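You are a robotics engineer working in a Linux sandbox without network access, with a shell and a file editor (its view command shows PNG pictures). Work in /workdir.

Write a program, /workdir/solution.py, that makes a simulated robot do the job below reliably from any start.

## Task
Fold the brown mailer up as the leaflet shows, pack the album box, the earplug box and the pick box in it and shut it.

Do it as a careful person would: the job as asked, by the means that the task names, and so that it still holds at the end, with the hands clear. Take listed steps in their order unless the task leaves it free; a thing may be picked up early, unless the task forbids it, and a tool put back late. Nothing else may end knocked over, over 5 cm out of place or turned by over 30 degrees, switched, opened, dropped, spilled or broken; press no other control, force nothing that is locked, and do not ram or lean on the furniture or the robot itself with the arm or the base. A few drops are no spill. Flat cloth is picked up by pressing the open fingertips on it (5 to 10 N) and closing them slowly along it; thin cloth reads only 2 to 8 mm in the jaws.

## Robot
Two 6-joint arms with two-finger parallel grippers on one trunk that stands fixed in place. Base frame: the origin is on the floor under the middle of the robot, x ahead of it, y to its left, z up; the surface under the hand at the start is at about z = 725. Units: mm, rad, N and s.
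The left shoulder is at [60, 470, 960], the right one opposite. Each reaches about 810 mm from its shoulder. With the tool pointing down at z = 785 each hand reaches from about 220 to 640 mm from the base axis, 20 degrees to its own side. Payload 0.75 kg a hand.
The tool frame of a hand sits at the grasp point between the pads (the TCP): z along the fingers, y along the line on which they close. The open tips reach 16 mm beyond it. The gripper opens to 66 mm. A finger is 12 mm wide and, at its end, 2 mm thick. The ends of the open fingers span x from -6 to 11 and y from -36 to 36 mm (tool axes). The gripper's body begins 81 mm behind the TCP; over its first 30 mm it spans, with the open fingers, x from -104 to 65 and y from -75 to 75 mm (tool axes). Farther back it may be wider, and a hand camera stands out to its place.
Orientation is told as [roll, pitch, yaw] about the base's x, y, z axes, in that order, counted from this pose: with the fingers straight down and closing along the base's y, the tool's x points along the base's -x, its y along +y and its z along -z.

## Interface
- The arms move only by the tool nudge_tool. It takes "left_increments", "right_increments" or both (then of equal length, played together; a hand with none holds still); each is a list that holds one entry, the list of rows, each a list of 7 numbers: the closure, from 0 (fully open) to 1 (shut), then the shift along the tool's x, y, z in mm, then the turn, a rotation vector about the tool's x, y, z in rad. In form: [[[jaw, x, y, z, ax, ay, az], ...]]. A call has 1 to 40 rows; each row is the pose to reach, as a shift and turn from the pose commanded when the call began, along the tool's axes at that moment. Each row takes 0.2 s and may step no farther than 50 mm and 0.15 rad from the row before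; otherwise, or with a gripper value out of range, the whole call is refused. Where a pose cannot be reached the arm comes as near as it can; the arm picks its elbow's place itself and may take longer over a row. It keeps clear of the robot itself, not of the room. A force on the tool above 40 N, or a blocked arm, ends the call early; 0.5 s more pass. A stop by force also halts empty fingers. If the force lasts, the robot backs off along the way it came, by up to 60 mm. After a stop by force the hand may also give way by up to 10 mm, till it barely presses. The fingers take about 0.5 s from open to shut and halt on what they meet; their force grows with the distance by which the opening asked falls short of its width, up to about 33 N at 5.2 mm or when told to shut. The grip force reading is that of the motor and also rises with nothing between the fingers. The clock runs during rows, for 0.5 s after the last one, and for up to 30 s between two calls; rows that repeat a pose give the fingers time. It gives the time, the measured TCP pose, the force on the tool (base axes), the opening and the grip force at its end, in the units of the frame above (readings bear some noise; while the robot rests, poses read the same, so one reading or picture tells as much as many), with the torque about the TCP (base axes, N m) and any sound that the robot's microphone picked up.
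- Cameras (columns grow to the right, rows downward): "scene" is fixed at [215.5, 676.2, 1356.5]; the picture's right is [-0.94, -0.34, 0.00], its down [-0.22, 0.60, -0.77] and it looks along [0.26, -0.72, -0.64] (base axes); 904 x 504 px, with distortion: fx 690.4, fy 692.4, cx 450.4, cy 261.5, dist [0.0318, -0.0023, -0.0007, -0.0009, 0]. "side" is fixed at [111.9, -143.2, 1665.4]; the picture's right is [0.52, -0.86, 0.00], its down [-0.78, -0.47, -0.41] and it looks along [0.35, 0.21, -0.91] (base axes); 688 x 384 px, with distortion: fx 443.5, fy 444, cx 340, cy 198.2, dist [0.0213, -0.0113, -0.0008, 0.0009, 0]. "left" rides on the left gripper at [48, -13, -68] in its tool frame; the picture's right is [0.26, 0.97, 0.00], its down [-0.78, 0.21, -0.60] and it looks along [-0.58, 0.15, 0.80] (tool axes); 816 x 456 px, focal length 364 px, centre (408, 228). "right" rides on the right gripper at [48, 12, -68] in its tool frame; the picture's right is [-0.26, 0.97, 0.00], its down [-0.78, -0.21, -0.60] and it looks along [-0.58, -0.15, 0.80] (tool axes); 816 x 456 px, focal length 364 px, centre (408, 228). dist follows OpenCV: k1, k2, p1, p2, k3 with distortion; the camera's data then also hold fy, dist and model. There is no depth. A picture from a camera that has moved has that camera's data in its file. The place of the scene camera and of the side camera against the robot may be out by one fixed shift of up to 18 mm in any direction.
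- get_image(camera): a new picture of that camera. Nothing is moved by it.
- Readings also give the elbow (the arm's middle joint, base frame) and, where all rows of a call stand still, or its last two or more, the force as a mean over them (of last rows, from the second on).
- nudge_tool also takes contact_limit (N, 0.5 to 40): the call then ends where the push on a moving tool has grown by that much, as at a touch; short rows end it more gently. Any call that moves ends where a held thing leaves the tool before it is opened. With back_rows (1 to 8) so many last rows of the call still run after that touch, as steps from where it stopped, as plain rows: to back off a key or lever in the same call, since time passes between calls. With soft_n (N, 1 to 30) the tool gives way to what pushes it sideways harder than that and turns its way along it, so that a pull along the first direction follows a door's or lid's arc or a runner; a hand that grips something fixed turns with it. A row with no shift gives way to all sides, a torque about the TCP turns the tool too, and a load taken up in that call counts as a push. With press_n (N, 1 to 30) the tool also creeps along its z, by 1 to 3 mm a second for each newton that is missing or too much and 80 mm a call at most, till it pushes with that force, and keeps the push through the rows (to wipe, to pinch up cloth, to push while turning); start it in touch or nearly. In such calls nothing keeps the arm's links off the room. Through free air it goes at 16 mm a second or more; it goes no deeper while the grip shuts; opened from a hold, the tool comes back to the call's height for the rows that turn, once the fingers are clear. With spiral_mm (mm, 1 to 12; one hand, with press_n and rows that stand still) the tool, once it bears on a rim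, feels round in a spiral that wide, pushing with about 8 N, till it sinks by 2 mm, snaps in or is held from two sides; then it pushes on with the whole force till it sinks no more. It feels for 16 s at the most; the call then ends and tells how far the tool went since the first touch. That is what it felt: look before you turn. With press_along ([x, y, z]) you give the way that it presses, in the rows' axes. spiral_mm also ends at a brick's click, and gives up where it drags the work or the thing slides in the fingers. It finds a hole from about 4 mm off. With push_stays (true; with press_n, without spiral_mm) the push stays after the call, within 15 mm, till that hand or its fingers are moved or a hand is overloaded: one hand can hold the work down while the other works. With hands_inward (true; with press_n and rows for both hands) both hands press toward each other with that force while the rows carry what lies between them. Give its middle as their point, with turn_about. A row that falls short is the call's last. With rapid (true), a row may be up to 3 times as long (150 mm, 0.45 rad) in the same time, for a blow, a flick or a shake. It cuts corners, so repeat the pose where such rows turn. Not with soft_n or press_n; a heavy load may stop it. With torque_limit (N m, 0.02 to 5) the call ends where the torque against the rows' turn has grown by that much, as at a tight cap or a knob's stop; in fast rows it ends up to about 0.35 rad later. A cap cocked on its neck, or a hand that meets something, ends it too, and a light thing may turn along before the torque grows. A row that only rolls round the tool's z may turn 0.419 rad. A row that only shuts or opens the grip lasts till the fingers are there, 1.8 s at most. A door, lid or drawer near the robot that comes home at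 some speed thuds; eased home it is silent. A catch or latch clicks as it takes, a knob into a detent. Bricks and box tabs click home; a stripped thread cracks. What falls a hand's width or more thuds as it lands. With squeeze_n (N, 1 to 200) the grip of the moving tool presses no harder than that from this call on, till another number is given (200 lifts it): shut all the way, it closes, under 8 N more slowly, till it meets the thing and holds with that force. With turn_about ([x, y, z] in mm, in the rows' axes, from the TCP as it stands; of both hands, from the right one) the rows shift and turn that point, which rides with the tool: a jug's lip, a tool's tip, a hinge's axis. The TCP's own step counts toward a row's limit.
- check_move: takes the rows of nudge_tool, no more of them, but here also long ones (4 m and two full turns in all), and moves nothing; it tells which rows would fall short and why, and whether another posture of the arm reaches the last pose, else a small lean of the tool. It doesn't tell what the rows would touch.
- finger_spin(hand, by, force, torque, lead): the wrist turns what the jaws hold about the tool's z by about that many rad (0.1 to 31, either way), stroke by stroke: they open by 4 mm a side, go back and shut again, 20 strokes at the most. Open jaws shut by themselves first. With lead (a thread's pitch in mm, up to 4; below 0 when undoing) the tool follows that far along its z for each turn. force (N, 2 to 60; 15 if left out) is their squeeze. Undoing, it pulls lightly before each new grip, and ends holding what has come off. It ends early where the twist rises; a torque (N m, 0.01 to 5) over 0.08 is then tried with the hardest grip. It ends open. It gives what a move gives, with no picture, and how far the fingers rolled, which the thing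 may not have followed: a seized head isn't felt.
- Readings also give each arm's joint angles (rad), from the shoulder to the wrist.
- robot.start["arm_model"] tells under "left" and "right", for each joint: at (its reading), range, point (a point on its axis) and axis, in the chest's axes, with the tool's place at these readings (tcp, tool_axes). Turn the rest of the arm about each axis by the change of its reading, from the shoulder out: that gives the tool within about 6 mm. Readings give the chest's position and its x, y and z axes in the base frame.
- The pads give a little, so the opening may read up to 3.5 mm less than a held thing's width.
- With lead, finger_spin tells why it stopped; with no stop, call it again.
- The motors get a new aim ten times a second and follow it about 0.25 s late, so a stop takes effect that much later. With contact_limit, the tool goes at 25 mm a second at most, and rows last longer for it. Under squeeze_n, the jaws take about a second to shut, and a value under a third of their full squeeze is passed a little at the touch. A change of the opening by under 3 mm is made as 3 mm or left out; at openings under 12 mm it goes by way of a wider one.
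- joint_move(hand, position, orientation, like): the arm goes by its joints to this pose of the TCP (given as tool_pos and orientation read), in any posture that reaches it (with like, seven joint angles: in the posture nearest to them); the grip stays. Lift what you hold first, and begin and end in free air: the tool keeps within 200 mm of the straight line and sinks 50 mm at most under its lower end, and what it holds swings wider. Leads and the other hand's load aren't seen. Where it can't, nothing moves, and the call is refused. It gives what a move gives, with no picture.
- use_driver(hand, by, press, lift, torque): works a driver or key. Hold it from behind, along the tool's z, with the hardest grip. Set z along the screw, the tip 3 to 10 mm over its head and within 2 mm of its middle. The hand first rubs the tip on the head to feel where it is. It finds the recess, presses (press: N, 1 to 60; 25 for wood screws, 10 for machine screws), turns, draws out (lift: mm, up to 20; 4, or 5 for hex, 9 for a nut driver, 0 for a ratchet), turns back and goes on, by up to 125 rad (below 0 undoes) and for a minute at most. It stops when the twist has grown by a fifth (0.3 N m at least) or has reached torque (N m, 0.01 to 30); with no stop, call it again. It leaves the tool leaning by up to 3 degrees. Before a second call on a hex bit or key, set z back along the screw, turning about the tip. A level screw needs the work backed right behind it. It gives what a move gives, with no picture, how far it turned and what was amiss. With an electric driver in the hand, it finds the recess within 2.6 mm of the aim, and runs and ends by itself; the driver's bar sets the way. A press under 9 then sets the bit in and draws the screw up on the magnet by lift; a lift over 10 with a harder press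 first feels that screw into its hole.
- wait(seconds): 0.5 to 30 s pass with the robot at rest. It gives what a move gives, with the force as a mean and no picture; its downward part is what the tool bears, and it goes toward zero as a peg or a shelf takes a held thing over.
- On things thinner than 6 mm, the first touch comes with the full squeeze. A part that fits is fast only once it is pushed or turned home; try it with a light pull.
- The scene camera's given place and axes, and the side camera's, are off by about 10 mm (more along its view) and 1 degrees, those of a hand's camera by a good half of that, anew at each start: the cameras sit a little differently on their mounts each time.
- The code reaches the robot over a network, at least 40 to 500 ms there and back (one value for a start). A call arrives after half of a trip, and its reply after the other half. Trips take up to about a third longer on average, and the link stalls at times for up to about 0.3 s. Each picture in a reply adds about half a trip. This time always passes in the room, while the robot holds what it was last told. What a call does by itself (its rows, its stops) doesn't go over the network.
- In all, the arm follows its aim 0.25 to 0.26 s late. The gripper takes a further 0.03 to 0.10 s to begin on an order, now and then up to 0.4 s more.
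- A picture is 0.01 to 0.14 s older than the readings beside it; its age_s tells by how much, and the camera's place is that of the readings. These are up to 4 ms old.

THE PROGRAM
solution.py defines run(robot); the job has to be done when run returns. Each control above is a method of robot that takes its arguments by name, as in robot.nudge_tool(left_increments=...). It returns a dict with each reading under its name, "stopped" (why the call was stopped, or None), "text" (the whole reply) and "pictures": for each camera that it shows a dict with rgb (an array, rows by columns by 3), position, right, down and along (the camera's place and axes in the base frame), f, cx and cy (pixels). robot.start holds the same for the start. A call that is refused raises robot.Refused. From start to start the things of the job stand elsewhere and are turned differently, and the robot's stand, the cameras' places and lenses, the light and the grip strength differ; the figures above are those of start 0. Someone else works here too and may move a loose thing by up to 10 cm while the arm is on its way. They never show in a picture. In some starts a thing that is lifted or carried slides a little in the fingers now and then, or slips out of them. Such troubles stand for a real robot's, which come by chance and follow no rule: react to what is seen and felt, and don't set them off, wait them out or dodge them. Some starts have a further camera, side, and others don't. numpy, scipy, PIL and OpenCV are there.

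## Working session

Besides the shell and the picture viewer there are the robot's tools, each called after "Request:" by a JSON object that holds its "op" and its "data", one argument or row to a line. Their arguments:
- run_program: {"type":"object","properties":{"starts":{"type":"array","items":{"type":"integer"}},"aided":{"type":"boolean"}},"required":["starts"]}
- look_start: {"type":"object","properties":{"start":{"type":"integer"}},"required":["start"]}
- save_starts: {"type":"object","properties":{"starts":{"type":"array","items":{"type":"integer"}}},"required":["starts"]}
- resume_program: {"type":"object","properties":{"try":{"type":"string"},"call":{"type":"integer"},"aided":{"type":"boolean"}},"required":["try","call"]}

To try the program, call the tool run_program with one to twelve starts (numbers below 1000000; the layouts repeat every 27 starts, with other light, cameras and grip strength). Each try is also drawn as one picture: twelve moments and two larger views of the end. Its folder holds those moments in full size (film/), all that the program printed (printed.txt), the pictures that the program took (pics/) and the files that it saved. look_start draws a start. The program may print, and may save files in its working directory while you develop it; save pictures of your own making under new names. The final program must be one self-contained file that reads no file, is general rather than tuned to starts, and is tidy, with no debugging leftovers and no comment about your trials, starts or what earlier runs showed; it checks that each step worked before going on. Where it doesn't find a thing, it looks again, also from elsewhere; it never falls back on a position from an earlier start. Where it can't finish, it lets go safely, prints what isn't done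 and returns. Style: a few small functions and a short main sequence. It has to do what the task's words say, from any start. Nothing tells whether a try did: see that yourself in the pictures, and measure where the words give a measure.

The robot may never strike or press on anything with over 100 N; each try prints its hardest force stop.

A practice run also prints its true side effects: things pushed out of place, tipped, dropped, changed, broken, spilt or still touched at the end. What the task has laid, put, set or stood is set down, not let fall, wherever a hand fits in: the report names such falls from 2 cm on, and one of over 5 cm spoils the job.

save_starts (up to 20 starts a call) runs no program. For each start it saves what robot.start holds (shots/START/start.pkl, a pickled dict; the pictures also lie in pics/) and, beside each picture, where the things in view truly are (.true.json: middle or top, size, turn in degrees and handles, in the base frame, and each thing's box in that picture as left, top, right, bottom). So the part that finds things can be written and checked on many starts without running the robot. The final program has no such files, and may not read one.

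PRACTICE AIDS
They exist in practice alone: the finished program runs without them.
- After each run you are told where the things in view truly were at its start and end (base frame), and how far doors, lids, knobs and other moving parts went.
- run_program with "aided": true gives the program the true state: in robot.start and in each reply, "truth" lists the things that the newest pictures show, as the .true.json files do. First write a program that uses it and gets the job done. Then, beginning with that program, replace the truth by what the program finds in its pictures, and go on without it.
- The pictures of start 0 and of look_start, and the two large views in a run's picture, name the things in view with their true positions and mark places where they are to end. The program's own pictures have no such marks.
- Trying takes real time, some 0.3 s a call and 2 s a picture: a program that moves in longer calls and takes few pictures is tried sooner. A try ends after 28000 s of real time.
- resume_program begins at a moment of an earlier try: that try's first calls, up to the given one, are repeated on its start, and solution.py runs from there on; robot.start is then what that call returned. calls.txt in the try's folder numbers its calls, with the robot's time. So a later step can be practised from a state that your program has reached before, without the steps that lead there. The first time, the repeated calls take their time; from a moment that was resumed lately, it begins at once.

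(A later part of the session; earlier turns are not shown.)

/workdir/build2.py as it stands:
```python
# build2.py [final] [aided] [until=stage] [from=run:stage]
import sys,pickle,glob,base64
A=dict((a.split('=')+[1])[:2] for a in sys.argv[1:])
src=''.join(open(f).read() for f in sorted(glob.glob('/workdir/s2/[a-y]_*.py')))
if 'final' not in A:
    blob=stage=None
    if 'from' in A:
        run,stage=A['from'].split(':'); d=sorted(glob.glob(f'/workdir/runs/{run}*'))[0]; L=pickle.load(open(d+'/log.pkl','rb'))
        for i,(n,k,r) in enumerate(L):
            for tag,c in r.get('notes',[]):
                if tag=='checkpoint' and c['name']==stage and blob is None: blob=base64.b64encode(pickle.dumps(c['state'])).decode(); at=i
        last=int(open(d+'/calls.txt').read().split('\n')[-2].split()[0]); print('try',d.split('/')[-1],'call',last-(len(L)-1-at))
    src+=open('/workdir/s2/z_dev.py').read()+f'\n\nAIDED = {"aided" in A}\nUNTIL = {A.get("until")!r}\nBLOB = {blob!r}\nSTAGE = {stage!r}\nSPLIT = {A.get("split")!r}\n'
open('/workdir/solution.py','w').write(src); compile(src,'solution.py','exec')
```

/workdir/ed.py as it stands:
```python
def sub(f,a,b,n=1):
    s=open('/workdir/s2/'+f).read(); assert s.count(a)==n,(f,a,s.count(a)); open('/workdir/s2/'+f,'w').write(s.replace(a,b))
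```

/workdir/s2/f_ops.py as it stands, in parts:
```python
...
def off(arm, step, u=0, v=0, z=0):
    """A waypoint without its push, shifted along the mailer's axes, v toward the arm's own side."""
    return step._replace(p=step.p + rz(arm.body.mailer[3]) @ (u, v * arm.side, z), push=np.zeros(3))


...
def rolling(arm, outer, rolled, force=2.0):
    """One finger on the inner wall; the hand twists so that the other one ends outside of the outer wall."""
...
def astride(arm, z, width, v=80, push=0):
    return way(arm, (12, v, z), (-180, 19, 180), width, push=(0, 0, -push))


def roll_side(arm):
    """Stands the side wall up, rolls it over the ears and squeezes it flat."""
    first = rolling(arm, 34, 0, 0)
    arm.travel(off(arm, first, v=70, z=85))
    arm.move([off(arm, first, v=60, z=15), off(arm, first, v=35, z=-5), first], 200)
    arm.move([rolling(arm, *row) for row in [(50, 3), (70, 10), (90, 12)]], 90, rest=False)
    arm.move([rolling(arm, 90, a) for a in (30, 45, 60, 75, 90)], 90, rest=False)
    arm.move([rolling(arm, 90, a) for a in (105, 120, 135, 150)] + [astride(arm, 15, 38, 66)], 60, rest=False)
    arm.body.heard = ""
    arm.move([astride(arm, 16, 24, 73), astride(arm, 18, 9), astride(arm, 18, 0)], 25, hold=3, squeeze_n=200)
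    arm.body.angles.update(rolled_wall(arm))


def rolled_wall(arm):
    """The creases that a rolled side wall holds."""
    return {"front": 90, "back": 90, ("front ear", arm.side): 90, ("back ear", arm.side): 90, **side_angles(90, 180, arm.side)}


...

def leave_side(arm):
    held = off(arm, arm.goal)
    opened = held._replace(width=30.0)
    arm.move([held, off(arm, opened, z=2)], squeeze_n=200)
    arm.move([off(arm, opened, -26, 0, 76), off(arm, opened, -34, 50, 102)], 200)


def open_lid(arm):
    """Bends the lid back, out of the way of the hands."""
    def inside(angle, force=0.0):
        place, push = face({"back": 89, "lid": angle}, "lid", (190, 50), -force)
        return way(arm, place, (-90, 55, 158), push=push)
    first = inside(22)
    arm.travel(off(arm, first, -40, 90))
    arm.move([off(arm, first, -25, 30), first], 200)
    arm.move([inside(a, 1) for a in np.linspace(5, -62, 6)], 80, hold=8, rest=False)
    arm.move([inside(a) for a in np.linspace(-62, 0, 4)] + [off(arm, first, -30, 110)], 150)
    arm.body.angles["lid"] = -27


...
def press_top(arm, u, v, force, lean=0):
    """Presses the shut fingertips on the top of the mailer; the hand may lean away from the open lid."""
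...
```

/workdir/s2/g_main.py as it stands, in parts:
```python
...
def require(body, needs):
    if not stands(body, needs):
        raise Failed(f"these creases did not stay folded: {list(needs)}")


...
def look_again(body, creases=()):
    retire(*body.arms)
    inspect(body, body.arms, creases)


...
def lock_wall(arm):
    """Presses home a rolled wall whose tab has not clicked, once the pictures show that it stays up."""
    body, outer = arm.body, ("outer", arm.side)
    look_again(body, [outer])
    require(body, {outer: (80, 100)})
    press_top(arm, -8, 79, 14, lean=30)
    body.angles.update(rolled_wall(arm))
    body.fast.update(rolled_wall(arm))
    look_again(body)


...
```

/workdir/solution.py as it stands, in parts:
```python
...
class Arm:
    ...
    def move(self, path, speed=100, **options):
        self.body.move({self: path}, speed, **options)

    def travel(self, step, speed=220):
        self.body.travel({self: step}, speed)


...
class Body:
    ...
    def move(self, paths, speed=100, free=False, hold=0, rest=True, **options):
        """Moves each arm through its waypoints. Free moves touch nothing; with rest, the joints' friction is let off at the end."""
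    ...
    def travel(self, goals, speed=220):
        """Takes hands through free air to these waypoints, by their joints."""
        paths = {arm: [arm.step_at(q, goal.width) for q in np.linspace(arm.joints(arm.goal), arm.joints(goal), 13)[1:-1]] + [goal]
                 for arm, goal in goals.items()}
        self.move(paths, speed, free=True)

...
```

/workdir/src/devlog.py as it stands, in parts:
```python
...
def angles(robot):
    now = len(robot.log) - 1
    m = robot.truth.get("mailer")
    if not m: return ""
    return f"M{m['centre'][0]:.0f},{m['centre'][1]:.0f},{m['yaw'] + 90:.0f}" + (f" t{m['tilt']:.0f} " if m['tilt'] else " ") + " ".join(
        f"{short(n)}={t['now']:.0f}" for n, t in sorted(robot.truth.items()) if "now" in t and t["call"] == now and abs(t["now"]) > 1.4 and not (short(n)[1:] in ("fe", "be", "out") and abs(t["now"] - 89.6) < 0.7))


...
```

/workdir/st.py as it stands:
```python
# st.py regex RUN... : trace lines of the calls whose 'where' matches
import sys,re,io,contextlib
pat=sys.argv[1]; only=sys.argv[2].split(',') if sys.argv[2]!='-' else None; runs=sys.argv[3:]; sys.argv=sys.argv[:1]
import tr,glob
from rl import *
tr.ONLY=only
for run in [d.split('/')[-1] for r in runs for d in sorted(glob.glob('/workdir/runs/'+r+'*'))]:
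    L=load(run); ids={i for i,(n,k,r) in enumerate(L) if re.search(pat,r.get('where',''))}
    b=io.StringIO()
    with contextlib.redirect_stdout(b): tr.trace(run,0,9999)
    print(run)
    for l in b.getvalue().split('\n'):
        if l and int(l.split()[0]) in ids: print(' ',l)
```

```bash
cd /workdir && python3 - <<'E'
from ed import sub
sub('f_ops.py','''    arm.body.heard = ""
''','')
sub('f_ops.py','''    first = rolling(arm, 34, 0, 0)
''','''    first, arm.body.heard = rolling(arm, 34, 0, 0), ""
''')
sub('f_ops.py','''def open_lid(arm):
''','''def squeeze_wall(arm):
    opened = astride(arm, 18, 30)
    arm.travel(off(arm, opened, -34, 50, 102))
    arm.move([off(arm, opened, -26, 0, 76), opened], 150)
    seat(arm)
    leave_side(arm)


def press_wall(arm):
    press_top(arm, -8, 79, 14, lean=30)


def open_lid(arm):
''')
sub('g_main.py','''    """Presses home a rolled wall whose tab has not clicked, once the pictures show that it stays up."""
    body, outer = arm.body, ("outer", arm.side)
    look_again(body, [outer])
    require(body, {outer: (80, 100)})
    press_top(arm, -8, 79, 14, lean=30)
    body.angles.update(rolled_wall(arm))
    body.fast.update(rolled_wall(arm))
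    look_again(body)
''','''    """Works on a rolled wall till its tab clicks, as long as the pictures show that the wall stays up."""
    body, upright = arm.body, {("outer", arm.side): (80, 100)}
    for action in (press_wall, squeeze_wall, press_wall, squeeze_wall, press_wall):
        if "click" not in body.heard:
            require(body, upright)
            action(arm)
            look_again(body, upright)
    if "click" not in body.heard:
        print(f"The {arm.hand} wall stays up, but its tab was not heard to click.")
    body.angles.update(rolled_wall(arm))
    body.fast.update(rolled_wall(arm))
''')
sub('g_main.py','''        leave_side(arm)
        look_again(body)
    if ("inner", arm.side) not in body.fast:
''','''        leave_side(arm)
        look_again(body, {("outer", arm.side)} - body.fast)
    if ("inner", arm.side) not in body.fast:
''')
E
python3 build2.py from=056_start281:roll_right until=pack && cat >> solution.py <<'E'
_seat = seat
def seat(arm):
    if sys._getframe(1).f_code.co_name != "roll_wall": _seat(arm)
E
```

```text
try 056_start281 call 388
```

Request:
{"op": "resume_program", "data": {
  "try": "056_start281",
  "call": 388,
  "aided": true
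}}

```text
start 281: the program ran to its end; ended at 1145 s after 138 calls; force stops 0; side effects: none; picture: runs/059_start281/film.png
truly, at the start (base frame, mm): brown mailer middle [362.0, -7.0, 726.0], turned -56.0 degrees; album box middle [466.0, 290.0, 733.0], turned -95.0 degrees; brown mailer inside top [366.0, -5.0, 728.0], turned -56.0 degrees; earplug box middle [597.0, -161.0, 733.0], turned 3.0 degrees; pick box middle [663.0, 268.0, 733.0], turned -50.0 degrees; brown mailer right front ear middle [350.0, -138.0, 726.0], turned to -0.0 degrees (shut 90.0, open 0.0); brown mailer front wall middle [293.0, -54.0, 726.0], turned to 0.0 degrees (shut 90.0, open 0.0); brown mailer right outer wall middle [429.0, -106.0, 726.0], turned to -0.0 degrees (shut 90.0, open 0.0); brown mailer left back ear middle [375.0, 123.0, 726.0], turned to 0.0 degrees (shut 90.0, open 0.0); brown mailer left lid wing middle [446.0, 167.0, 726.0], turned to 0.0 degrees (shut 90.0, open 0.0); brown mailer right wall top middle [451.0, -138.0, 726.0], turned to -0.0 degrees (shut 90.0, open 0.0); brown mailer left wall top middle [274.0, 124.0, 726.0], turned to -0.0 degrees (shut 90.0, open 0.0); brown mailer left inner wall middle [253.0, 155.0, 726.0], turned to -0.0 degrees (shut 90.0, open 0.0); brown mailer left outer wall middle [296.0, 92.0, 726.0], turned to -0.0 degrees (shut 90.0, open 0.0); brown mailer right inner wall middle [472.0, -170.0, 726.0], turned to -0.0 degrees (shut 90.0, open 0.0); brown mailer right back ear middle [488.0, -45.0, 726.0], turned to 0.0 degrees (shut 90.0, open 0.0)
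truly, at the end (base frame, mm): brown mailer middle [375.0, 1.0, 726.0], turned -91.0 degrees; album box middle [498.0, 297.0, 733.0], turned 150.0 degrees; brown mailer inside top [379.0, 1.0, 728.0], turned -91.0 degrees; earplug box middle [509.0, -302.0, 733.0], turned 30.0 degrees; pick box middle [663.0, 268.0, 733.0], turned -50.0 degrees; brown mailer right lid wing middle [439.0, -98.0, 841.0], turned to 0.1 degrees (shut 90.0, open 0.0); brown mailer left lid wing middle [445.0, 97.0, 840.0], turned to -0.9 degrees (shut 90.0, open 0.0); brown mailer right wall top middle [373.0, -79.0, 798.0], turned to 81.2 degrees (shut 90.0, open 0.0); brown mailer left wall top middle [377.0, 81.0, 798.0], turned to 83.7 degrees (shut 90.0, open 0.0); brown mailer right outer wall middle [373.0, -82.0, 762.0], turned to 89.7 degrees (shut 90.0, open 0.0); brown mailer left outer wall middle [377.0, 85.0, 762.0], turned to 89.6 degrees (shut 90.0, open 0.0); brown mailer right inner wall middle [373.0, -75.0, 764.0], turned to 98.1 degrees (shut 90.0, open 0.0); brown mailer right front ear middle [346.0, -78.0, 760.0], turned to 89.4 degrees (shut 90.0, open 0.0); brown mailer left front ear middle [350.0, 82.0, 760.0], turned to 89.4 degrees (shut 90.0, open 0.0); brown mailer left inner wall middle [377.0, 78.0, 764.0], turned to 95.7 degrees (shut 90.0, open 0.0); brown mailer right back ear middle [401.0, -80.0, 761.0], turned to 89.4 degrees (shut 90.0, open 0.0)
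truly, parts that move: brown mailer right front ear turns from 90 (shut) to 0 (open) degrees: -0 at the start, -0 to 89.9 on the way, 89.4 at the end; brown mailer front wall turns from 90 (shut) to 0 (open) degrees: 0 at the start, 0 to 91.7 on the way, 90.4 at the end; brown mailer right outer wall turns from 90 (shut) to 0 (open) degrees: -0 at the start, -0 to 90.3 on the way, 89.7 at the end; brown mailer left back ear turns from 90 (shut) to 0 (open) degrees: 0 at the start, 0 to 89.5 on the way, 89.4 at the end; brown mailer left lid wing turns from 90 (shut) to 0 (open) degrees: 0 at the start, -1.1 to 0 on the way, -0.9 at the end; brown mailer right wall top turns from 90 (shut) to 0 (open) degrees: -0 at the start, -0 to 96 on the way, 81.2 at the end; brown mailer left wall top turns from 90 (shut) to 0 (open) degrees: -0 at the start, -0 to 97.9 on the way, 83.7 at the end; brown mailer left inner wall turns from 90 (shut) to 0 (open) degrees: -0 at the start, -0 to 110.4 on the way, 95.7 at the end
cpu 16
```

```bash
cd /workdir && python3 st.py 'lock_wall' 'top,inner,outer' 059 | grep -v "look\|travel" | cut -c1-150
```

```text
059_start281
  43 press_top r(-8,-78,84.7)F(2,2,1) |M372,-4,0 Rinner=109 Rtop=70 Router=90
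  44 press_top r(-8,-78,76.6)F(-3,-4,18) |M372,-4,0 Rinner=108 Rtop=70 Router=90
  45 press_top r(-6,-177,148.9)F(2,6,-3) |M372,-6,-1 Rinner=109 Rtop=70 Router=90
  52 squeeze_wal r(13,-65,18.4)(13,-96,18.4)F(-3,-4,2) |M372,-6,-1 Rinner=109 Rtop=70 Router=90
  53 seat r(13,-73,18.3)(13,-86,18.3)F(-2,-1,0) |M372,-7,-1 Rinner=109 Rtop=70 Router=90
  54 seat r(13,-75,18.8)(13,-83,18.8)F(-1,-4,1) |M372,-7,-1 Rinner=110 Rtop=70 Router=90
  55 seat r(12,-75,4.9)(12,-84,4.9)F(1,2,16) |M371,-6,-1 Rinner=98 Rtop=82 Router=90 click
  56 leave_side r(13,-67,9.8)(13,-97,9.8)F(1,2,-3) |M372,-4,-1 Rinner=98 Rtop=82 Router=90
  57 leave_side r(-20,-117,109.8)(-20,-146,109.8)F(2,3,-2) |M372,-4,-1 Rinner=98 Rtop=82 Router=90
  119 press_top l(-7,78,84.6)F(1,1,-0) |M377,-1,-1 Rtop=81 Linner=109 Ltop=70 Louter=90
  120 press_top l(-7,78,75.9)F(-2,2,16) |M377,-1,-1 Rtop=81 Linner=108 Ltop=70 Louter=90
  121 press_top l(-6,176,150.5)F(2,-4,-1) |M376,1,-1 Rinner=98 Rtop=81 Linner=109 Ltop=70 Router=90 Louter=90
  128 squeeze_wal l(13,66,18.1)(12,96,18.1)F(-1,2,2) |M376,1,-1 Rtop=81 Linner=109 Ltop=70 Louter=90
  129 seat l(12,71,19.3)(12,84,19.4)F(-4,4,1) |M376,4,-1 Rtop=81 Linner=109 Ltop=69 Louter=90
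  130 seat l(12,73,19.4)(12,81,19.4)F(-1,2,1) |M376,3,-1 Rtop=81 Linner=110 Ltop=70 Louter=90
  131 seat l(11,72,4.6)(11,81,4.6)F(-1,2,18) |M375,5,-2 Rtop=81 Linner=96 Ltop=84 Louter=90 click
  132 leave_side l(14,65,10.5)(13,95,10.5)F(1,-1,-2) |M375,1,-1 Rtop=81 Linner=96 Ltop=84 Louter=90
  133 leave_side l(-20,114,110.0)(-20,144,110.0)F(2,-5,-2) |M375,1,-1 Rtop=81 Linner=96 Ltop=84 Router=90 Louter=90
```

```bash
cd /workdir && rm -rf s2_060 && cp -r s2 s2_060 && python3 build2.py && tail -5 solution.py
```

```text
AIDED = False
UNTIL = None
BLOB = None
STAGE = None
SPLIT = None
```

Request:
{"op": "run_program", "data": {
  "starts": [1088,1108,1111,1113,1114,1116,1119,1127,1129,1131,1132,1133],
  "aided": true
}}

```text
start 1088: the program ran to its end; ended at 1205 s after 539 calls; force stops 0; side effects: none; picture: runs/060_start1088/film.png
truly, at the start (base frame, mm): brown mailer middle [309.0, -12.0, 726.0], turned -75.0 degrees; album box middle [432.0, 266.0, 733.0], turned 36.0 degrees; brown mailer inside top [313.0, -11.0, 728.0], turned -75.0 degrees; earplug box middle [506.0, -229.0, 733.0], turned -75.0 degrees; pick box middle [622.0, 274.0, 733.0], turned 20.0 degrees; brown mailer right wall top middle [350.0, -165.0, 726.0], turned to -0.0 degrees (shut 90.0, open 0.0); brown mailer right outer wall middle [340.0, -127.0, 726.0], turned to -0.0 degrees (shut 90.0, open 0.0); brown mailer right back ear middle [415.0, -89.0, 726.0], turned to 0.0 degrees (shut 90.0, open 0.0); brown mailer right inner wall middle [360.0, -201.0, 726.0], turned to -0.0 degrees (shut 90.0, open 0.0); brown mailer right lid wing middle [495.0, -64.0, 726.0], turned to 0.0 degrees (shut 90.0, open 0.0); brown mailer right front ear middle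 [255.0, -132.0, 726.0], turned to -0.0 degrees (shut 90.0, open 0.0); brown mailer back wall middle [391.0, 10.0, 726.0], turned to -0.0 degrees (shut 90.0, open 0.0); brown mailer lid middle [471.0, 31.0, 726.0], turned to -0.0 degrees (shut 90.0, open 0.0); brown mailer front wall middle [228.0, -34.0, 726.0], turned to 0.0 degrees (shut 90.0, open 0.0); brown mailer left lid wing middle [444.0, 125.0, 726.0], turned to 0.0 degrees (shut 90.0, open 0.0); brown mailer left back ear middle [363.0, 107.0, 726.0], turned to 0.0 degrees (shut 90.0, open 0.0)
truly, at the end (base frame, mm): brown mailer left wall top middle [366.0, 76.0, 798.0], turned to 90.1 degrees (shut 90.0, open 0.0); brown mailer right wall top middle [369.0, -84.0, 797.0], turned to 90.7 degrees (shut 90.0, open 0.0); brown mailer left outer wall middle [366.0, 80.0, 762.0], turned to 89.6 degrees (shut 90.0, open 0.0); brown mailer left lid wing middle [369.0, 69.0, 770.0], turned to 88.2 degrees (shut 90.0, open 0.0); brown mailer right outer wall middle [369.0, -88.0, 762.0], turned to 89.6 degrees (shut 90.0, open 0.0); brown mailer right lid wing middle [372.0, -77.0, 770.0], turned to 88.2 degrees (shut 90.0, open 0.0); brown mailer left inner wall middle [366.0, 73.0, 763.0], turned to 90.3 degrees (shut 90.0, open 0.0); brown mailer right inner wall middle [369.0, -81.0, 763.0], turned to 89.7 degrees (shut 90.0, open 0.0); brown mailer lid middle [369.0, -4.0, 796.0], turned to 91.4 degrees (shut 90.0, open 0.0); brown mailer tuck flap middle [322.0, -5.0, 763.0], turned to 88.2 degrees (shut 90.0, open 0.0); brown mailer front wall middle [319.0, -5.0, 762.0], turned to 90.1 degrees (shut 90.0, open 0.0); brown mailer back wall middle [416.0, -3.0, 762.0], turned to 90.3 degrees (shut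 90.0, open 0.0); mailer leaflet middle [742.0, -11.0, 858.0], turned -87.0 degrees
truly, parts that move: brown mailer right wall top turns from 90 (shut) to 0 (open) degrees: -0 at the start, -0 to 97.1 on the way, 90.7 at the end; brown mailer right outer wall turns from 90 (shut) to 0 (open) degrees: -0 at the start, -0.1 to 90.3 on the way, 89.6 at the end; brown mailer right back ear turns from 90 (shut) to 0 (open) degrees: 0 at the start, -63 to 141.8 on the way, 89.4 at the end; brown mailer right inner wall turns from 90 (shut) to 0 (open) degrees: -0 at the start, -0.1 to 110.2 on the way, 89.7 at the end; brown mailer right lid wing turns from 90 (shut) to 0 (open) degrees: 0 at the start, 0 to 100 on the way, 88.2 at the end; brown mailer right front ear turns from 90 (shut) to 0 (open) degrees: -0 at the start, -24.7 to 153.4 on the way, 89.4 at the end; brown mailer back wall turns from 90 (shut) to 0 (open) degrees: -0 at the start, -0 to 159 on the way, 90.3 at the end; brown mailer lid turns from 90 (shut) to 0 (open) degrees: -0 at the start, -47.3 to 91.5 on the way, 91.4 at the end
The mailer is folded, packed and shut.
cpu 65

start 1108: the program ran to its end; ended at 1093 s after 497 calls; force stops 0; side effects: none; picture: runs/060_start1108/film.png
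truly, at the start (base frame, mm): brown mailer middle [243.0, 2.0, 726.0], turned -115.0 degrees; album box middle [514.0, 132.0, 733.0], turned -80.0 degrees; brown mailer inside top [247.0, 0.0, 728.0], turned -115.0 degrees; earplug box middle [521.0, -287.0, 733.0], turned -21.0 degrees; pick box middle [403.0, 146.0, 733.0], turned -35.0 degrees; brown mailer left inner wall middle [325.0, 180.0, 726.0], turned to -0.0 degrees (shut 90.0, open 0.0); brown mailer left wall top middle [309.0, 146.0, 726.0], turned to -0.0 degrees (shut 90.0, open 0.0); brown mailer right lid wing middle [354.0, -156.0, 726.0], turned to 0.0 degrees (shut 90.0, open 0.0); brown mailer right back ear middle [276.0, -125.0, 726.0], turned to 0.0 degrees (shut 90.0, open 0.0); brown mailer left outer wall middle [293.0, 110.0, 726.0], turned to -0.0 degrees (shut 90.0, open 0.0); brown mailer left back ear middle [361.0, 60.0, 726.0], turned to 0.0 degrees (shut 90.0, open 0.0); brown mailer lid middle [396.0, -68.0, 726.0], turned to -0.0 degrees (shut 90.0, open 0.0); brown mailer back wall middle [320.0, -33.0, 726.0], turned to -0.0 degrees (shut 90.0, open 0.0); brown mailer right outer wall middle [194.0, -106.0, 726.0], turned to -0.0 degrees (shut 90.0, open 0.0); brown mailer left lid wing middle [435.0, 22.0, 726.0], turned to 0.0 degrees (shut 90.0, open 0.0); brown mailer right wall top middle [178.0, -141.0, 726.0], turned to -0.0 degrees (shut 90.0, open 0.0)
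truly, at the end (base frame, mm): brown mailer middle [371.0, 11.0, 726.0], turned -92.0 degrees; album box middle [505.0, 298.0, 733.0], turned 0.0 degrees; brown mailer inside top [375.0, 11.0, 728.0], turned -92.0 degrees; earplug box middle [521.0, -287.0, 733.0], turned -21.0 degrees; pick box middle [614.0, 296.0, 733.0], turned 180.0 degrees; brown mailer right inner wall middle [365.0, -184.0, 727.0], turned to -0.1 degrees (shut 90.0, open 0.0); brown mailer left inner wall middle [377.0, 207.0, 727.0], turned to 0.6 degrees (shut 90.0, open 0.0); brown mailer left lid wing middle [477.0, 106.0, 831.0], turned to -0.8 degrees (shut 90.0, open 0.0); brown mailer right wall top middle [366.0, -146.0, 727.0], turned to 0.6 degrees (shut 90.0, open 0.0); brown mailer right lid wing middle [470.0, -90.0, 831.0], turned to 0.1 degrees (shut 90.0, open 0.0); brown mailer left wall top middle [376.0, 169.0, 727.0], turned to 0.5 degrees (shut 90.0, open 0.0); brown mailer left back ear middle [434.0, 110.0, 759.0], turned to 15.5 degrees (shut 90.0, open 0.0); brown mailer left outer wall middle [375.0, 130.0, 727.0], turned to 0.0 degrees (shut 90.0, open 0.0); brown mailer right outer wall middle [367.0, -108.0, 727.0], turned to 0.0 degrees (shut 90.0, open 0.0); brown mailer right back ear middle [433.0, -92.0, 756.0], turned to -1.0 degrees (shut 90.0, open 0.0); brown mailer left front ear middle [291.0, 115.0, 727.0], turned to 0.0 degrees (shut 90.0, open 0.0)
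truly, parts that move: brown mailer left inner wall turns from 90 (shut) to 0 (open) degrees: -0 at the start, -0 to 1.3 on the way, 0.6 at the end; brown mailer left wall top turns from 90 (shut) to 0 (open) degrees: -0 at the start, -0 to 1.2 on the way, 0.5 at the end; brown mailer right lid wing turns from 90 (shut) to 0 (open) degrees: 0 at the start, 0 to 0.1 on the way, 0.1 at the end; brown mailer right back ear turns from 90 (shut) to 0 (open) degrees: 0 at the start, -1.4 to 0.2 on the way, -1 at the end; brown mailer left outer wall turns from 90 (shut) to 0 (open) degrees: -0 at the start, -0.1 to 0.1 on the way, 0 at the end; brown mailer left back ear turns from 90 (shut) to 0 (open) degrees: 0 at the start, 0 to 50.7 on the way, 15.5 at the end; brown mailer lid turns from 90 (shut) to 0 (open) degrees: -0 at the start, -1.4 to 9.7 on the way, 9.7 at the end; brown mailer back wall turns from 90 (shut) to 0 (open) degrees: -0 at the start, -0 to 131.8 on the way, 62.6 at the end
lift_front: these creases did not stay folded: [('front ear', 1)]
lift_front: these creases did not stay folded: [('front ear', 1)]
lift_front: these creases did not stay folded: [('front ear', 1)]
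lift_front: these creases did not stay folded: [('front ear', 1)]
Not done: lift_front, stand_walls, fold_ears, roll_right, bend_lid, roll_left, pack, fold_left_wing, shut, press_seams
cpu 63

start 1111: the program ran to its end; ended at 1351 s after 573 calls; force stops 0; side effects: none; picture: runs/060_start1111/film.png
truly, at the start (base frame, mm): brown mailer middle [315.0, 23.0, 726.0], turned -104.0 degrees; album box middle [482.0, 296.0, 733.0], turned 154.0 degrees; brown mailer inside top [319.0, 22.0, 728.0], turned -104.0 degrees; earplug box middle [451.0, -234.0, 733.0], turned -67.0 degrees; pick box middle [528.0, 190.0, 733.0], turned -15.0 degrees; brown mailer right outer wall middle [287.0, -93.0, 726.0], turned to -0.0 degrees (shut 90.0, open 0.0); brown mailer right wall top middle [277.0, -131.0, 726.0], turned to -0.0 degrees (shut 90.0, open 0.0); brown mailer right front ear middle [210.0, -56.0, 726.0], turned to -0.0 degrees (shut 90.0, open 0.0); brown mailer right inner wall middle [268.0, -167.0, 726.0], turned to -0.0 degrees (shut 90.0, open 0.0); brown mailer right back ear middle [371.0, -96.0, 726.0], turned to 0.0 degrees (shut 90.0, open 0.0); brown mailer front wall middle [233.0, 43.0, 726.0], turned to 0.0 degrees (shut 90.0, open 0.0); brown mailer back wall middle [397.0, 3.0, 726.0], turned to -0.0 degrees (shut 90.0, open 0.0); brown mailer right lid wing middle [453.0, -112.0, 726.0], turned to 0.0 degrees (shut 90.0, open 0.0); brown mailer lid middle [477.0, -17.0, 726.0], turned to -0.0 degrees (shut 90.0, open 0.0); brown mailer left front ear middle [258.0, 141.0, 726.0], turned to -0.0 degrees (shut 90.0, open 0.0); brown mailer left outer wall middle [343.0, 138.0, 726.0], turned to -0.0 degrees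 (shut 90.0, open 0.0)
truly, at the end (base frame, mm): brown mailer left wall top middle [377.0, 76.0, 798.0], turned to 90.1 degrees (shut 90.0, open 0.0); brown mailer right wall top middle [379.0, -84.0, 797.0], turned to 90.4 degrees (shut 90.0, open 0.0); brown mailer left outer wall middle [377.0, 80.0, 762.0], turned to 89.6 degrees (shut 90.0, open 0.0); brown mailer left lid wing middle [380.0, 69.0, 770.0], turned to 88.2 degrees (shut 90.0, open 0.0); brown mailer right outer wall middle [380.0, -87.0, 762.0], turned to 89.6 degrees (shut 90.0, open 0.0); brown mailer right lid wing middle [383.0, -76.0, 770.0], turned to 88.2 degrees (shut 90.0, open 0.0); brown mailer left inner wall middle [377.0, 73.0, 763.0], turned to 90.2 degrees (shut 90.0, open 0.0); brown mailer right inner wall middle [379.0, -81.0, 763.0], turned to 90.0 degrees (shut 90.0, open 0.0); brown mailer lid middle [380.0, -4.0, 796.0], turned to 91.4 degrees (shut 90.0, open 0.0); brown mailer tuck flap middle [332.0, -4.0, 763.0], turned to 88.2 degrees (shut 90.0, open 0.0); brown mailer front wall middle [329.0, -5.0, 762.0], turned to 90.3 degrees (shut 90.0, open 0.0); brown mailer back wall middle [427.0, -3.0, 762.0], turned to 90.0 degrees (shut 90.0, open 0.0); mailer leaflet middle [694.0, 0.0, 858.0], turned -90.0 degrees
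truly, parts that move: brown mailer right outer wall turns from 90 (shut) to 0 (open) degrees: -0 at the start, -0.1 to 90.3 on the way, 89.6 at the end; brown mailer right wall top turns from 90 (shut) to 0 (open) degrees: -0 at the start, -0 to 98.1 on the way, 90.4 at the end; brown mailer right front ear turns from 90 (shut) to 0 (open) degrees: -0 at the start, -23.8 to 153.4 on the way, 89.4 at the end; brown mailer right inner wall turns from 90 (shut) to 0 (open) degrees: -0 at the start, -0.1 to 110.4 on the way, 90 at the end; brown mailer right back ear turns from 90 (shut) to 0 (open) degrees: 0 at the start, -68.6 to 143.9 on the way, 89.4 at the end; brown mailer front wall turns from 90 (shut) to 0 (open) degrees: 0 at the start, 0 to 147.2 on the way, 90.3 at the end; brown mailer back wall turns from 90 (shut) to 0 (open) degrees: -0 at the start, -0 to 160.5 on the way, 90 at the end; brown mailer right lid wing turns from 90 (shut) to 0 (open) degrees: 0 at the start, -0.7 to 98.7 on the way, 88.2 at the end
The mailer is folded, packed and shut.
cpu 70

start 1113: the program ran to its end; ended at 1317 s after 596 calls; force stops 0; side effects: none; picture: runs/060_start1113/film.png
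truly, at the start (base frame, mm): brown mailer middle [258.0, 11.0, 726.0], turned -104.0 degrees; album box middle [429.0, 307.0, 733.0], turned 13.0 degrees; brown mailer inside top [262.0, 10.0, 728.0], turned -104.0 degrees; earplug box middle [367.0, -262.0, 733.0], turned -153.0 degrees; pick box middle [529.0, 148.0, 733.0], turned 62.0 degrees; brown mailer right lid wing middle [395.0, -125.0, 726.0], turned to 0.0 degrees (shut 90.0, open 0.0); brown mailer right back ear middle [313.0, -108.0, 726.0], turned to 0.0 degrees (shut 90.0, open 0.0); brown mailer lid middle [420.0, -30.0, 726.0], turned to -0.0 degrees (shut 90.0, open 0.0); brown mailer left inner wall middle [306.0, 201.0, 726.0], turned to -0.0 degrees (shut 90.0, open 0.0); brown mailer tuck flap middle [497.0, -50.0, 726.0], turned to -0.0 degrees (shut 90.0, open 0.0); brown mailer back wall middle [340.0, -10.0, 726.0], turned to -0.0 degrees (shut 90.0, open 0.0); brown mailer left wall top middle [297.0, 164.0, 726.0], turned to -0.0 degrees (shut 90.0, open 0.0); brown mailer right outer wall middle [228.0, -104.0, 726.0], turned to -0.0 degrees (shut 90.0, open 0.0); brown mailer right wall top middle [219.0, -142.0, 726.0], turned to -0.0 degrees (shut 90.0, open 0.0); brown mailer left back ear middle [363.0, 89.0, 726.0], turned to 0.0 degrees (shut 90.0, open 0.0); brown mailer right inner wall middle [209.0, -178.0, 726.0], turned to -0.0 degrees (shut 90.0, open 0.0)
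truly, at the end (base frame, mm): brown mailer left wall top middle [377.0, 81.0, 797.0], turned to 90.6 degrees (shut 90.0, open 0.0); brown mailer right wall top middle [377.0, -79.0, 797.0], turned to 90.5 degrees (shut 90.0, open 0.0); brown mailer right outer wall middle [377.0, -82.0, 762.0], turned to 89.6 degrees (shut 90.0, open 0.0); brown mailer right lid wing middle [381.0, -72.0, 770.0], turned to 88.2 degrees (shut 90.0, open 0.0); brown mailer left outer wall middle [377.0, 85.0, 762.0], turned to 89.6 degrees (shut 90.0, open 0.0); brown mailer left lid wing middle [381.0, 74.0, 770.0], turned to 88.2 degrees (shut 90.0, open 0.0); brown mailer right inner wall middle [377.0, -76.0, 763.0], turned to 89.9 degrees (shut 90.0, open 0.0); brown mailer left inner wall middle [377.0, 78.0, 763.0], turned to 89.8 degrees (shut 90.0, open 0.0); brown mailer lid middle [379.0, 1.0, 796.0], turned to 91.5 degrees (shut 90.0, open 0.0); brown mailer tuck flap middle [331.0, 1.0, 763.0], turned to 88.2 degrees (shut 90.0, open 0.0); brown mailer front wall middle [328.0, 1.0, 762.0], turned to 90.3 degrees (shut 90.0, open 0.0); brown mailer back wall middle [426.0, 1.0, 762.0], turned to 90.0 degrees (shut 90.0, open 0.0); mailer leaflet middle [698.0, 34.0, 858.0], turned -91.0 degrees
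truly, parts that move: brown mailer right lid wing turns from 90 (shut) to 0 (open) degrees: 0 at the start, -0.1 to 99.4 on the way, 88.2 at the end; brown mailer right back ear turns from 90 (shut) to 0 (open) degrees: 0 at the start, -65.8 to 142.8 on the way, 89.4 at the end; brown mailer lid turns from 90 (shut) to 0 (open) degrees: -0 at the start, -48.4 to 91.5 on the way, 91.5 at the end; brown mailer left inner wall turns from 90 (shut) to 0 (open) degrees: -0 at the start, -0 to 109.6 on the way, 89.8 at the end; brown mailer tuck flap turns from 90 (shut) to 0 (open) degrees: -0 at the start, -1.3 to 120.2 on the way, 88.2 at the end; brown mailer back wall turns from 90 (shut) to 0 (open) degrees: -0 at the start, -0 to 159.8 on the way, 90 at the end; brown mailer left wall top turns from 90 (shut) to 0 (open) degrees: -0 at the start, -0 to 98 on the way, 90.6 at the end; brown mailer right outer wall turns from 90 (shut) to 0 (open) degrees: -0 at the start, -0.1 to 90.3 on the way, 89.6 at the end
The mailer is folded, packed and shut.
cpu 71

start 1114: the program ran to its end; ended at 1485 s after 584 calls; force stops 0; side effects: none; picture: runs/060_start1114/film.png
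truly, at the start (base frame, mm): brown mailer middle [265.0, 54.0, 726.0], turned -100.0 degrees; album box middle [383.0, 299.0, 733.0], turned 147.0 degrees; brown mailer inside top [269.0, 54.0, 728.0], turned -100.0 degrees; earplug box middle [361.0, -208.0, 733.0], turned -88.0 degrees; pick box middle [536.0, 358.0, 733.0], turned -96.0 degrees; brown mailer right outer wall middle [245.0, -63.0, 726.0], turned to -0.0 degrees (shut 90.0, open 0.0); brown mailer right back ear middle [330.0, -60.0, 726.0], turned to 0.0 degrees (shut 90.0, open 0.0); brown mailer right wall top middle [238.0, -101.0, 726.0], turned to -0.0 degrees (shut 90.0, open 0.0); brown mailer back wall middle [349.0, 40.0, 726.0], turned to -0.0 degrees (shut 90.0, open 0.0); brown mailer right inner wall middle [232.0, -139.0, 726.0], turned to -0.0 degrees (shut 90.0, open 0.0); brown mailer right front ear middle [166.0, -32.0, 726.0], turned to -0.0 degrees (shut 90.0, open 0.0); brown mailer right lid wing middle [412.0, -71.0, 726.0], turned to 0.0 degrees (shut 90.0, open 0.0); brown mailer front wall middle [182.0, 69.0, 726.0], turned to 0.0 degrees (shut 90.0, open 0.0); brown mailer lid middle [430.0, 26.0, 726.0], turned to -0.0 degrees (shut 90.0, open 0.0); brown mailer left back ear middle [364.0, 140.0, 726.0], turned to 0.0 degrees (shut 90.0, open 0.0); brown mailer left outer wall middle [285.0, 172.0, 726.0], turned to -0.0 degrees (shut 90.0, open 0.0)
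truly, at the end (base frame, mm): brown mailer left wall top middle [375.0, 82.0, 798.0], turned to 90.2 degrees (shut 90.0, open 0.0); brown mailer right wall top middle [376.0, -78.0, 798.0], turned to 90.1 degrees (shut 90.0, open 0.0); brown mailer left outer wall middle [375.0, 85.0, 762.0], turned to 89.6 degrees (shut 90.0, open 0.0); brown mailer left lid wing middle [379.0, 75.0, 770.0], turned to 88.2 degrees (shut 90.0, open 0.0); brown mailer right outer wall middle [376.0, -82.0, 762.0], turned to 89.6 degrees (shut 90.0, open 0.0); brown mailer right lid wing middle [379.0, -71.0, 770.0], turned to 88.2 degrees (shut 90.0, open 0.0); brown mailer left inner wall middle [375.0, 79.0, 763.0], turned to 90.2 degrees (shut 90.0, open 0.0); brown mailer right inner wall middle [376.0, -75.0, 763.0], turned to 90.3 degrees (shut 90.0, open 0.0); brown mailer lid middle [377.0, 2.0, 796.0], turned to 91.4 degrees (shut 90.0, open 0.0); brown mailer tuck flap middle [330.0, 2.0, 763.0], turned to 88.2 degrees (shut 90.0, open 0.0); brown mailer front wall middle [327.0, 2.0, 762.0], turned to 90.3 degrees (shut 90.0, open 0.0); brown mailer back wall middle [425.0, 2.0, 762.0], turned to 90.1 degrees (shut 90.0, open 0.0); mailer leaflet middle [696.0, -3.0, 858.0], turned -90.0 degrees
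truly, parts that move: brown mailer right outer wall turns from 90 (shut) to 0 (open) degrees: -0 at the start, -0.1 to 90.3 on the way, 89.6 at the end; brown mailer right back ear turns from 90 (shut) to 0 (open) degrees: 0 at the start, -68.6 to 141.7 on the way, 89.4 at the end; brown mailer right wall top turns from 90 (shut) to 0 (open) degrees: -0 at the start, -0 to 98 on the way, 90.1 at the end; brown mailer back wall turns from 90 (shut) to 0 (open) degrees: -0 at the start, -0 to 160.5 on the way, 90.1 at the end; brown mailer right inner wall turns from 90 (shut) to 0 (open) degrees: -0 at the start, -0 to 110.9 on the way, 90.3 at the end; brown mailer right front ear turns from 90 (shut) to 0 (open) degrees: -0 at the start, -28.6 to 153.2 on the way, 89.4 at the end; brown mailer right lid wing turns from 90 (shut) to 0 (open) degrees: 0 at the start, -0.5 to 99.6 on the way, 88.2 at the end; brown mailer front wall turns from 90 (shut) to 0 (open) degrees: 0 at the start, 0 to 149.1 on the way, 90.3 at the end
The mailer is folded, packed and shut.
cpu 69

start 1116: the program ran to its end; ended at 1250 s after 558 calls; force stops 0; side effects: none; picture: runs/060_start1116/film.png
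truly, at the start (base frame, mm): brown mailer middle [279.0, -80.0, 726.0], turned -120.0 degrees; album box middle [241.0, 156.0, 733.0], turned 113.0 degrees; brown mailer inside top [283.0, -82.0, 728.0], turned -120.0 degrees; earplug box middle [436.0, -361.0, 733.0], turned -36.0 degrees; pick box middle [514.0, 124.0, 733.0], turned -37.0 degrees; brown mailer right lid wing middle [373.0, -249.0, 726.0], turned to 0.0 degrees (shut 90.0, open 0.0); brown mailer right back ear middle [299.0, -210.0, 726.0], turned to 0.0 degrees (shut 90.0, open 0.0); brown mailer lid middle [424.0, -165.0, 726.0], turned to -0.0 degrees (shut 90.0, open 0.0); brown mailer tuck flap middle [492.0, -205.0, 726.0], turned to -0.0 degrees (shut 90.0, open 0.0); brown mailer back wall middle [352.0, -123.0, 726.0], turned to -0.0 degrees (shut 90.0, open 0.0); brown mailer right outer wall middle [219.0, -183.0, 726.0], turned to -0.0 degrees (shut 90.0, open 0.0); brown mailer right wall top middle [199.0, -216.0, 726.0], turned to -0.0 degrees (shut 90.0, open 0.0); brown mailer right inner wall middle [180.0, -249.0, 726.0], turned to -0.0 degrees (shut 90.0, open 0.0); brown mailer left lid wing middle [472.0, -80.0, 726.0], turned to 0.0 degrees (shut 90.0, open 0.0); brown mailer left front ear middle [259.0, 49.0, 726.0], turned to -0.0 degrees (shut 90.0, open 0.0); brown mailer left back ear middle [402.0, -35.0, 726.0], turned to 0.0 degrees (shut 90.0, open 0.0)
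truly, at the end (base frame, mm): brown mailer left wall top middle [375.0, 74.0, 798.0], turned to 90.1 degrees (shut 90.0, open 0.0); brown mailer right wall top middle [372.0, -86.0, 798.0], turned to 90.3 degrees (shut 90.0, open 0.0); brown mailer left outer wall middle [375.0, 78.0, 762.0], turned to 89.6 degrees (shut 90.0, open 0.0); brown mailer left lid wing middle [378.0, 67.0, 770.0], turned to 88.2 degrees (shut 90.0, open 0.0); brown mailer left inner wall middle [374.0, 71.0, 763.0], turned to 90.2 degrees (shut 90.0, open 0.0); brown mailer right outer wall middle [372.0, -89.0, 762.0], turned to 89.6 degrees (shut 90.0, open 0.0); brown mailer right lid wing middle [376.0, -79.0, 770.0], turned to 88.2 degrees (shut 90.0, open 0.0); brown mailer right inner wall middle [373.0, -83.0, 763.0], turned to 90.1 degrees (shut 90.0, open 0.0); brown mailer lid middle [375.0, -6.0, 796.0], turned to 91.4 degrees (shut 90.0, open 0.0); brown mailer tuck flap middle [328.0, -5.0, 763.0], turned to 88.2 degrees (shut 90.0, open 0.0); brown mailer front wall middle [325.0, -5.0, 762.0], turned to 90.0 degrees (shut 90.0, open 0.0); brown mailer back wall middle [422.0, -6.0, 762.0], turned to 90.3 degrees (shut 90.0, open 0.0); mailer leaflet middle [696.0, -185.0, 858.0], turned -90.0 degrees
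truly, parts that move: brown mailer right lid wing turns from 90 (shut) to 0 (open) degrees: 0 at the start, 0 to 99.2 on the way, 88.2 at the end; brown mailer right back ear turns from 90 (shut) to 0 (open) degrees: 0 at the start, -63.5 to 140.6 on the way, 89.4 at the end; brown mailer lid turns from 90 (shut) to 0 (open) degrees: -0 at the start, -47.4 to 91.5 on the way, 91.4 at the end; brown mailer tuck flap turns from 90 (shut) to 0 (open) degrees: -0 at the start, -1.1 to 121.2 on the way, 88.2 at the end; brown mailer back wall turns from 90 (shut) to 0 (open) degrees: -0 at the start, -0 to 159.1 on the way, 90.3 at the end; brown mailer right outer wall turns from 90 (shut) to 0 (open) degrees: -0 at the start, -0.1 to 90.3 on the way, 89.6 at the end; brown mailer right wall top turns from 90 (shut) to 0 (open) degrees: -0 at the start, -0 to 94.2 on the way, 90.3 at the end; brown mailer right inner wall turns from 90 (shut) to 0 (open) degrees: -0 at the start, -0 to 109.9 on the way, 90.1 at the end
The mailer is folded, packed and shut.
cpu 67

start 1119: the program ran to its end; ended at 1377 s after 571 calls; force stops 0; side effects: none; picture: runs/060_start1119/film.png
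truly, at the start (base frame, mm): brown mailer middle [279.0, -118.0, 726.0], turned -83.0 degrees; album box middle [374.0, 161.0, 733.0], turned -38.0 degrees; brown mailer inside top [283.0, -117.0, 728.0], turned -83.0 degrees; earplug box middle [487.0, -287.0, 733.0], turned -139.0 degrees; pick box middle [494.0, 123.0, 733.0], turned -74.0 degrees; brown mailer right lid wing middle [456.0, -194.0, 726.0], turned to 0.0 degrees (shut 90.0, open 0.0); brown mailer right back ear middle [374.0, -208.0, 726.0], turned to 0.0 degrees (shut 90.0, open 0.0); brown mailer right inner wall middle [303.0, -312.0, 726.0], turned to -0.0 degrees (shut 90.0, open 0.0); brown mailer right wall top middle [299.0, -274.0, 726.0], turned to -0.0 degrees (shut 90.0, open 0.0); brown mailer left wall top middle [259.0, 39.0, 726.0], turned to -0.0 degrees (shut 90.0, open 0.0); brown mailer left inner wall middle [254.0, 77.0, 726.0], turned to -0.0 degrees (shut 90.0, open 0.0); brown mailer right outer wall middle [294.0, -236.0, 726.0], turned to -0.0 degrees (shut 90.0, open 0.0); brown mailer left outer wall middle [264.0, 0.0, 726.0], turned to -0.0 degrees (shut 90.0, open 0.0); brown mailer left back ear middle [348.0, -6.0, 726.0], turned to 0.0 degrees (shut 90.0, open 0.0); brown mailer left front ear middle [184.0, -27.0, 726.0], turned to -0.0 degrees (shut 90.0, open 0.0); brown mailer lid middle [445.0, -97.0, 726.0], turned to -0.0 degrees (shut 90.0, open 0.0)
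truly, at the end (base frame, mm): brown mailer right wall top middle [374.0, -79.0, 798.0], turned to 90.0 degrees (shut 90.0, open 0.0); brown mailer left wall top middle [370.0, 81.0, 798.0], turned to 89.8 degrees (shut 90.0, open 0.0); brown mailer right outer wall middle [374.0, -83.0, 762.0], turned to 89.6 degrees (shut 90.0, open 0.0); brown mailer right lid wing middle [377.0, -72.0, 770.0], turned to 88.2 degrees (shut 90.0, open 0.0); brown mailer left outer wall middle [370.0, 84.0, 762.0], turned to 89.6 degrees (shut 90.0, open 0.0); brown mailer left lid wing middle [374.0, 74.0, 770.0], turned to 88.2 degrees (shut 90.0, open 0.0); brown mailer right inner wall middle [374.0, -76.0, 763.0], turned to 90.4 degrees (shut 90.0, open 0.0); brown mailer left inner wall middle [370.0, 78.0, 763.0], turned to 90.5 degrees (shut 90.0, open 0.0); brown mailer lid middle [374.0, 1.0, 796.0], turned to 91.4 degrees (shut 90.0, open 0.0); brown mailer tuck flap middle [327.0, 0.0, 763.0], turned to 88.2 degrees (shut 90.0, open 0.0); brown mailer front wall middle [324.0, 0.0, 762.0], turned to 90.2 degrees (shut 90.0, open 0.0); brown mailer back wall middle [421.0, 2.0, 762.0], turned to 90.1 degrees (shut 90.0, open 0.0); mailer leaflet middle [694.0, -100.0, 858.0], turned -90.0 degrees
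truly, parts that move: brown mailer right lid wing turns from 90 (shut) to 0 (open) degrees: 0 at the start, 0 to 100.7 on the way, 88.2 at the end; brown mailer right back ear turns from 90 (shut) to 0 (open) degrees: 0 at the start, -65.8 to 143.7 on the way, 89.4 at the end; brown mailer right inner wall turns from 90 (shut) to 0 (open) degrees: -0 at the start, -0.1 to 110 on the way, 90.4 at the end; brown mailer right wall top turns from 90 (shut) to 0 (open) degrees: -0 at the start, -0 to 97.8 on the way, 90 at the end; brown mailer left wall top turns from 90 (shut) to 0 (open) degrees: -0 at the start, -0 to 97.9 on the way, 89.8 at the end; brown mailer left inner wall turns from 90 (shut) to 0 (open) degrees: -0 at the start, -0 to 110.1 on the way, 90.5 at the end; brown mailer right outer wall turns from 90 (shut) to 0 (open) degrees: -0 at the start, -0.1 to 90.3 on the way, 89.6 at the end; brown mailer left outer wall turns from 90 (shut) to 0 (open) degrees: -0 at the start, -1.1 to 90.3 on the way, 89.6 at the end
The mailer is folded, packed and shut.
cpu 69

start 1127: the program ran to its end; ended at 1409 s after 595 calls; force stops 0; side effects: none; picture: runs/060_start1127/film.png
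truly, at the start (base frame, mm): brown mailer middle [350.0, 4.0, 726.0], turned -113.0 degrees; album box middle [485.0, 286.0, 733.0], turned 143.0 degrees; brown mailer inside top [354.0, 3.0, 728.0], turned -113.0 degrees; earplug box middle [388.0, -256.0, 733.0], turned 32.0 degrees; pick box middle [616.0, 286.0, 733.0], turned 99.0 degrees; brown mailer left inner wall middle [428.0, 184.0, 726.0], turned to -0.0 degrees (shut 90.0, open 0.0); brown mailer right outer wall middle [303.0, -105.0, 726.0], turned to -0.0 degrees (shut 90.0, open 0.0); brown mailer right wall top middle [288.0, -141.0, 726.0], turned to -0.0 degrees (shut 90.0, open 0.0); brown mailer right back ear middle [386.0, -122.0, 726.0], turned to 0.0 degrees (shut 90.0, open 0.0); brown mailer left wall top middle [413.0, 149.0, 726.0], turned to -0.0 degrees (shut 90.0, open 0.0); brown mailer right inner wall middle [273.0, -176.0, 726.0], turned to -0.0 degrees (shut 90.0, open 0.0); brown mailer right front ear middle [234.0, -56.0, 726.0], turned to -0.0 degrees (shut 90.0, open 0.0); brown mailer back wall middle [428.0, -29.0, 726.0], turned to -0.0 degrees (shut 90.0, open 0.0); brown mailer left outer wall middle [397.0, 113.0, 726.0], turned to -0.0 degrees (shut 90.0, open 0.0); brown mailer right lid wing middle [464.0, -152.0, 726.0], turned to 0.0 degrees (shut 90.0, open 0.0); brown mailer left front ear middle [314.0, 130.0, 726.0], turned to -0.0 degrees (shut 90.0, open 0.0)
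truly, at the end (base frame, mm): brown mailer right wall top middle [374.0, -78.0, 798.0], turned to 89.8 degrees (shut 90.0, open 0.0); brown mailer left wall top middle [371.0, 82.0, 798.0], turned to 89.7 degrees (shut 90.0, open 0.0); brown mailer right outer wall middle [374.0, -81.0, 762.0], turned to 89.6 degrees (shut 90.0, open 0.0); brown mailer right lid wing middle [377.0, -71.0, 770.0], turned to 88.2 degrees (shut 90.0, open 0.0); brown mailer left outer wall middle [371.0, 86.0, 762.0], turned to 89.6 degrees (shut 90.0, open 0.0); brown mailer left lid wing middle [374.0, 75.0, 770.0], turned to 88.2 degrees (shut 90.0, open 0.0); brown mailer right inner wall middle [374.0, -75.0, 763.0], turned to 90.5 degrees (shut 90.0, open 0.0); brown mailer left inner wall middle [371.0, 79.0, 763.0], turned to 90.7 degrees (shut 90.0, open 0.0); brown mailer lid middle [374.0, 2.0, 796.0], turned to 91.5 degrees (shut 90.0, open 0.0); brown mailer tuck flap middle [327.0, 1.0, 763.0], turned to 88.2 degrees (shut 90.0, open 0.0); brown mailer front wall middle [324.0, 1.0, 762.0], turned to 90.2 degrees (shut 90.0, open 0.0); brown mailer back wall middle [421.0, 3.0, 762.0], turned to 90.2 degrees (shut 90.0, open 0.0); mailer leaflet middle [740.0, -7.0, 858.0], turned -92.0 degrees
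truly, parts that move: brown mailer left inner wall turns from 90 (shut) to 0 (open) degrees: -0 at the start, -0 to 110.2 on the way, 90.7 at the end; brown mailer right outer wall turns from 90 (shut) to 0 (open) degrees: -0 at the start, -0.1 to 90.3 on the way, 89.6 at the end; brown mailer right wall top turns from 90 (shut) to 0 (open) degrees: -0 at the start, -0 to 97.8 on the way, 89.8 at the end; brown mailer right back ear turns from 90 (shut) to 0 (open) degrees: 0 at the start, -64.9 to 142.4 on the way, 89.4 at the end; brown mailer left wall top turns from 90 (shut) to 0 (open) degrees: -0 at the start, -0 to 98.1 on the way, 89.7 at the end; brown mailer right inner wall turns from 90 (shut) to 0 (open) degrees: -0 at the start, -0.1 to 110.5 on the way, 90.5 at the end; brown mailer right front ear turns from 90 (shut) to 0 (open) degrees: -0 at the start, -23.7 to 152.4 on the way, 89.4 at the end; brown mailer back wall turns from 90 (shut) to 0 (open) degrees: -0 at the start, -0 to 159.4 on the way, 90.2 at the end
The mailer is folded, packed and shut.
cpu 71

start 1129: the program ran to its end; ended at 1202 s after 539 calls; force stops 0; side effects: none; picture: runs/060_start1129/film.png
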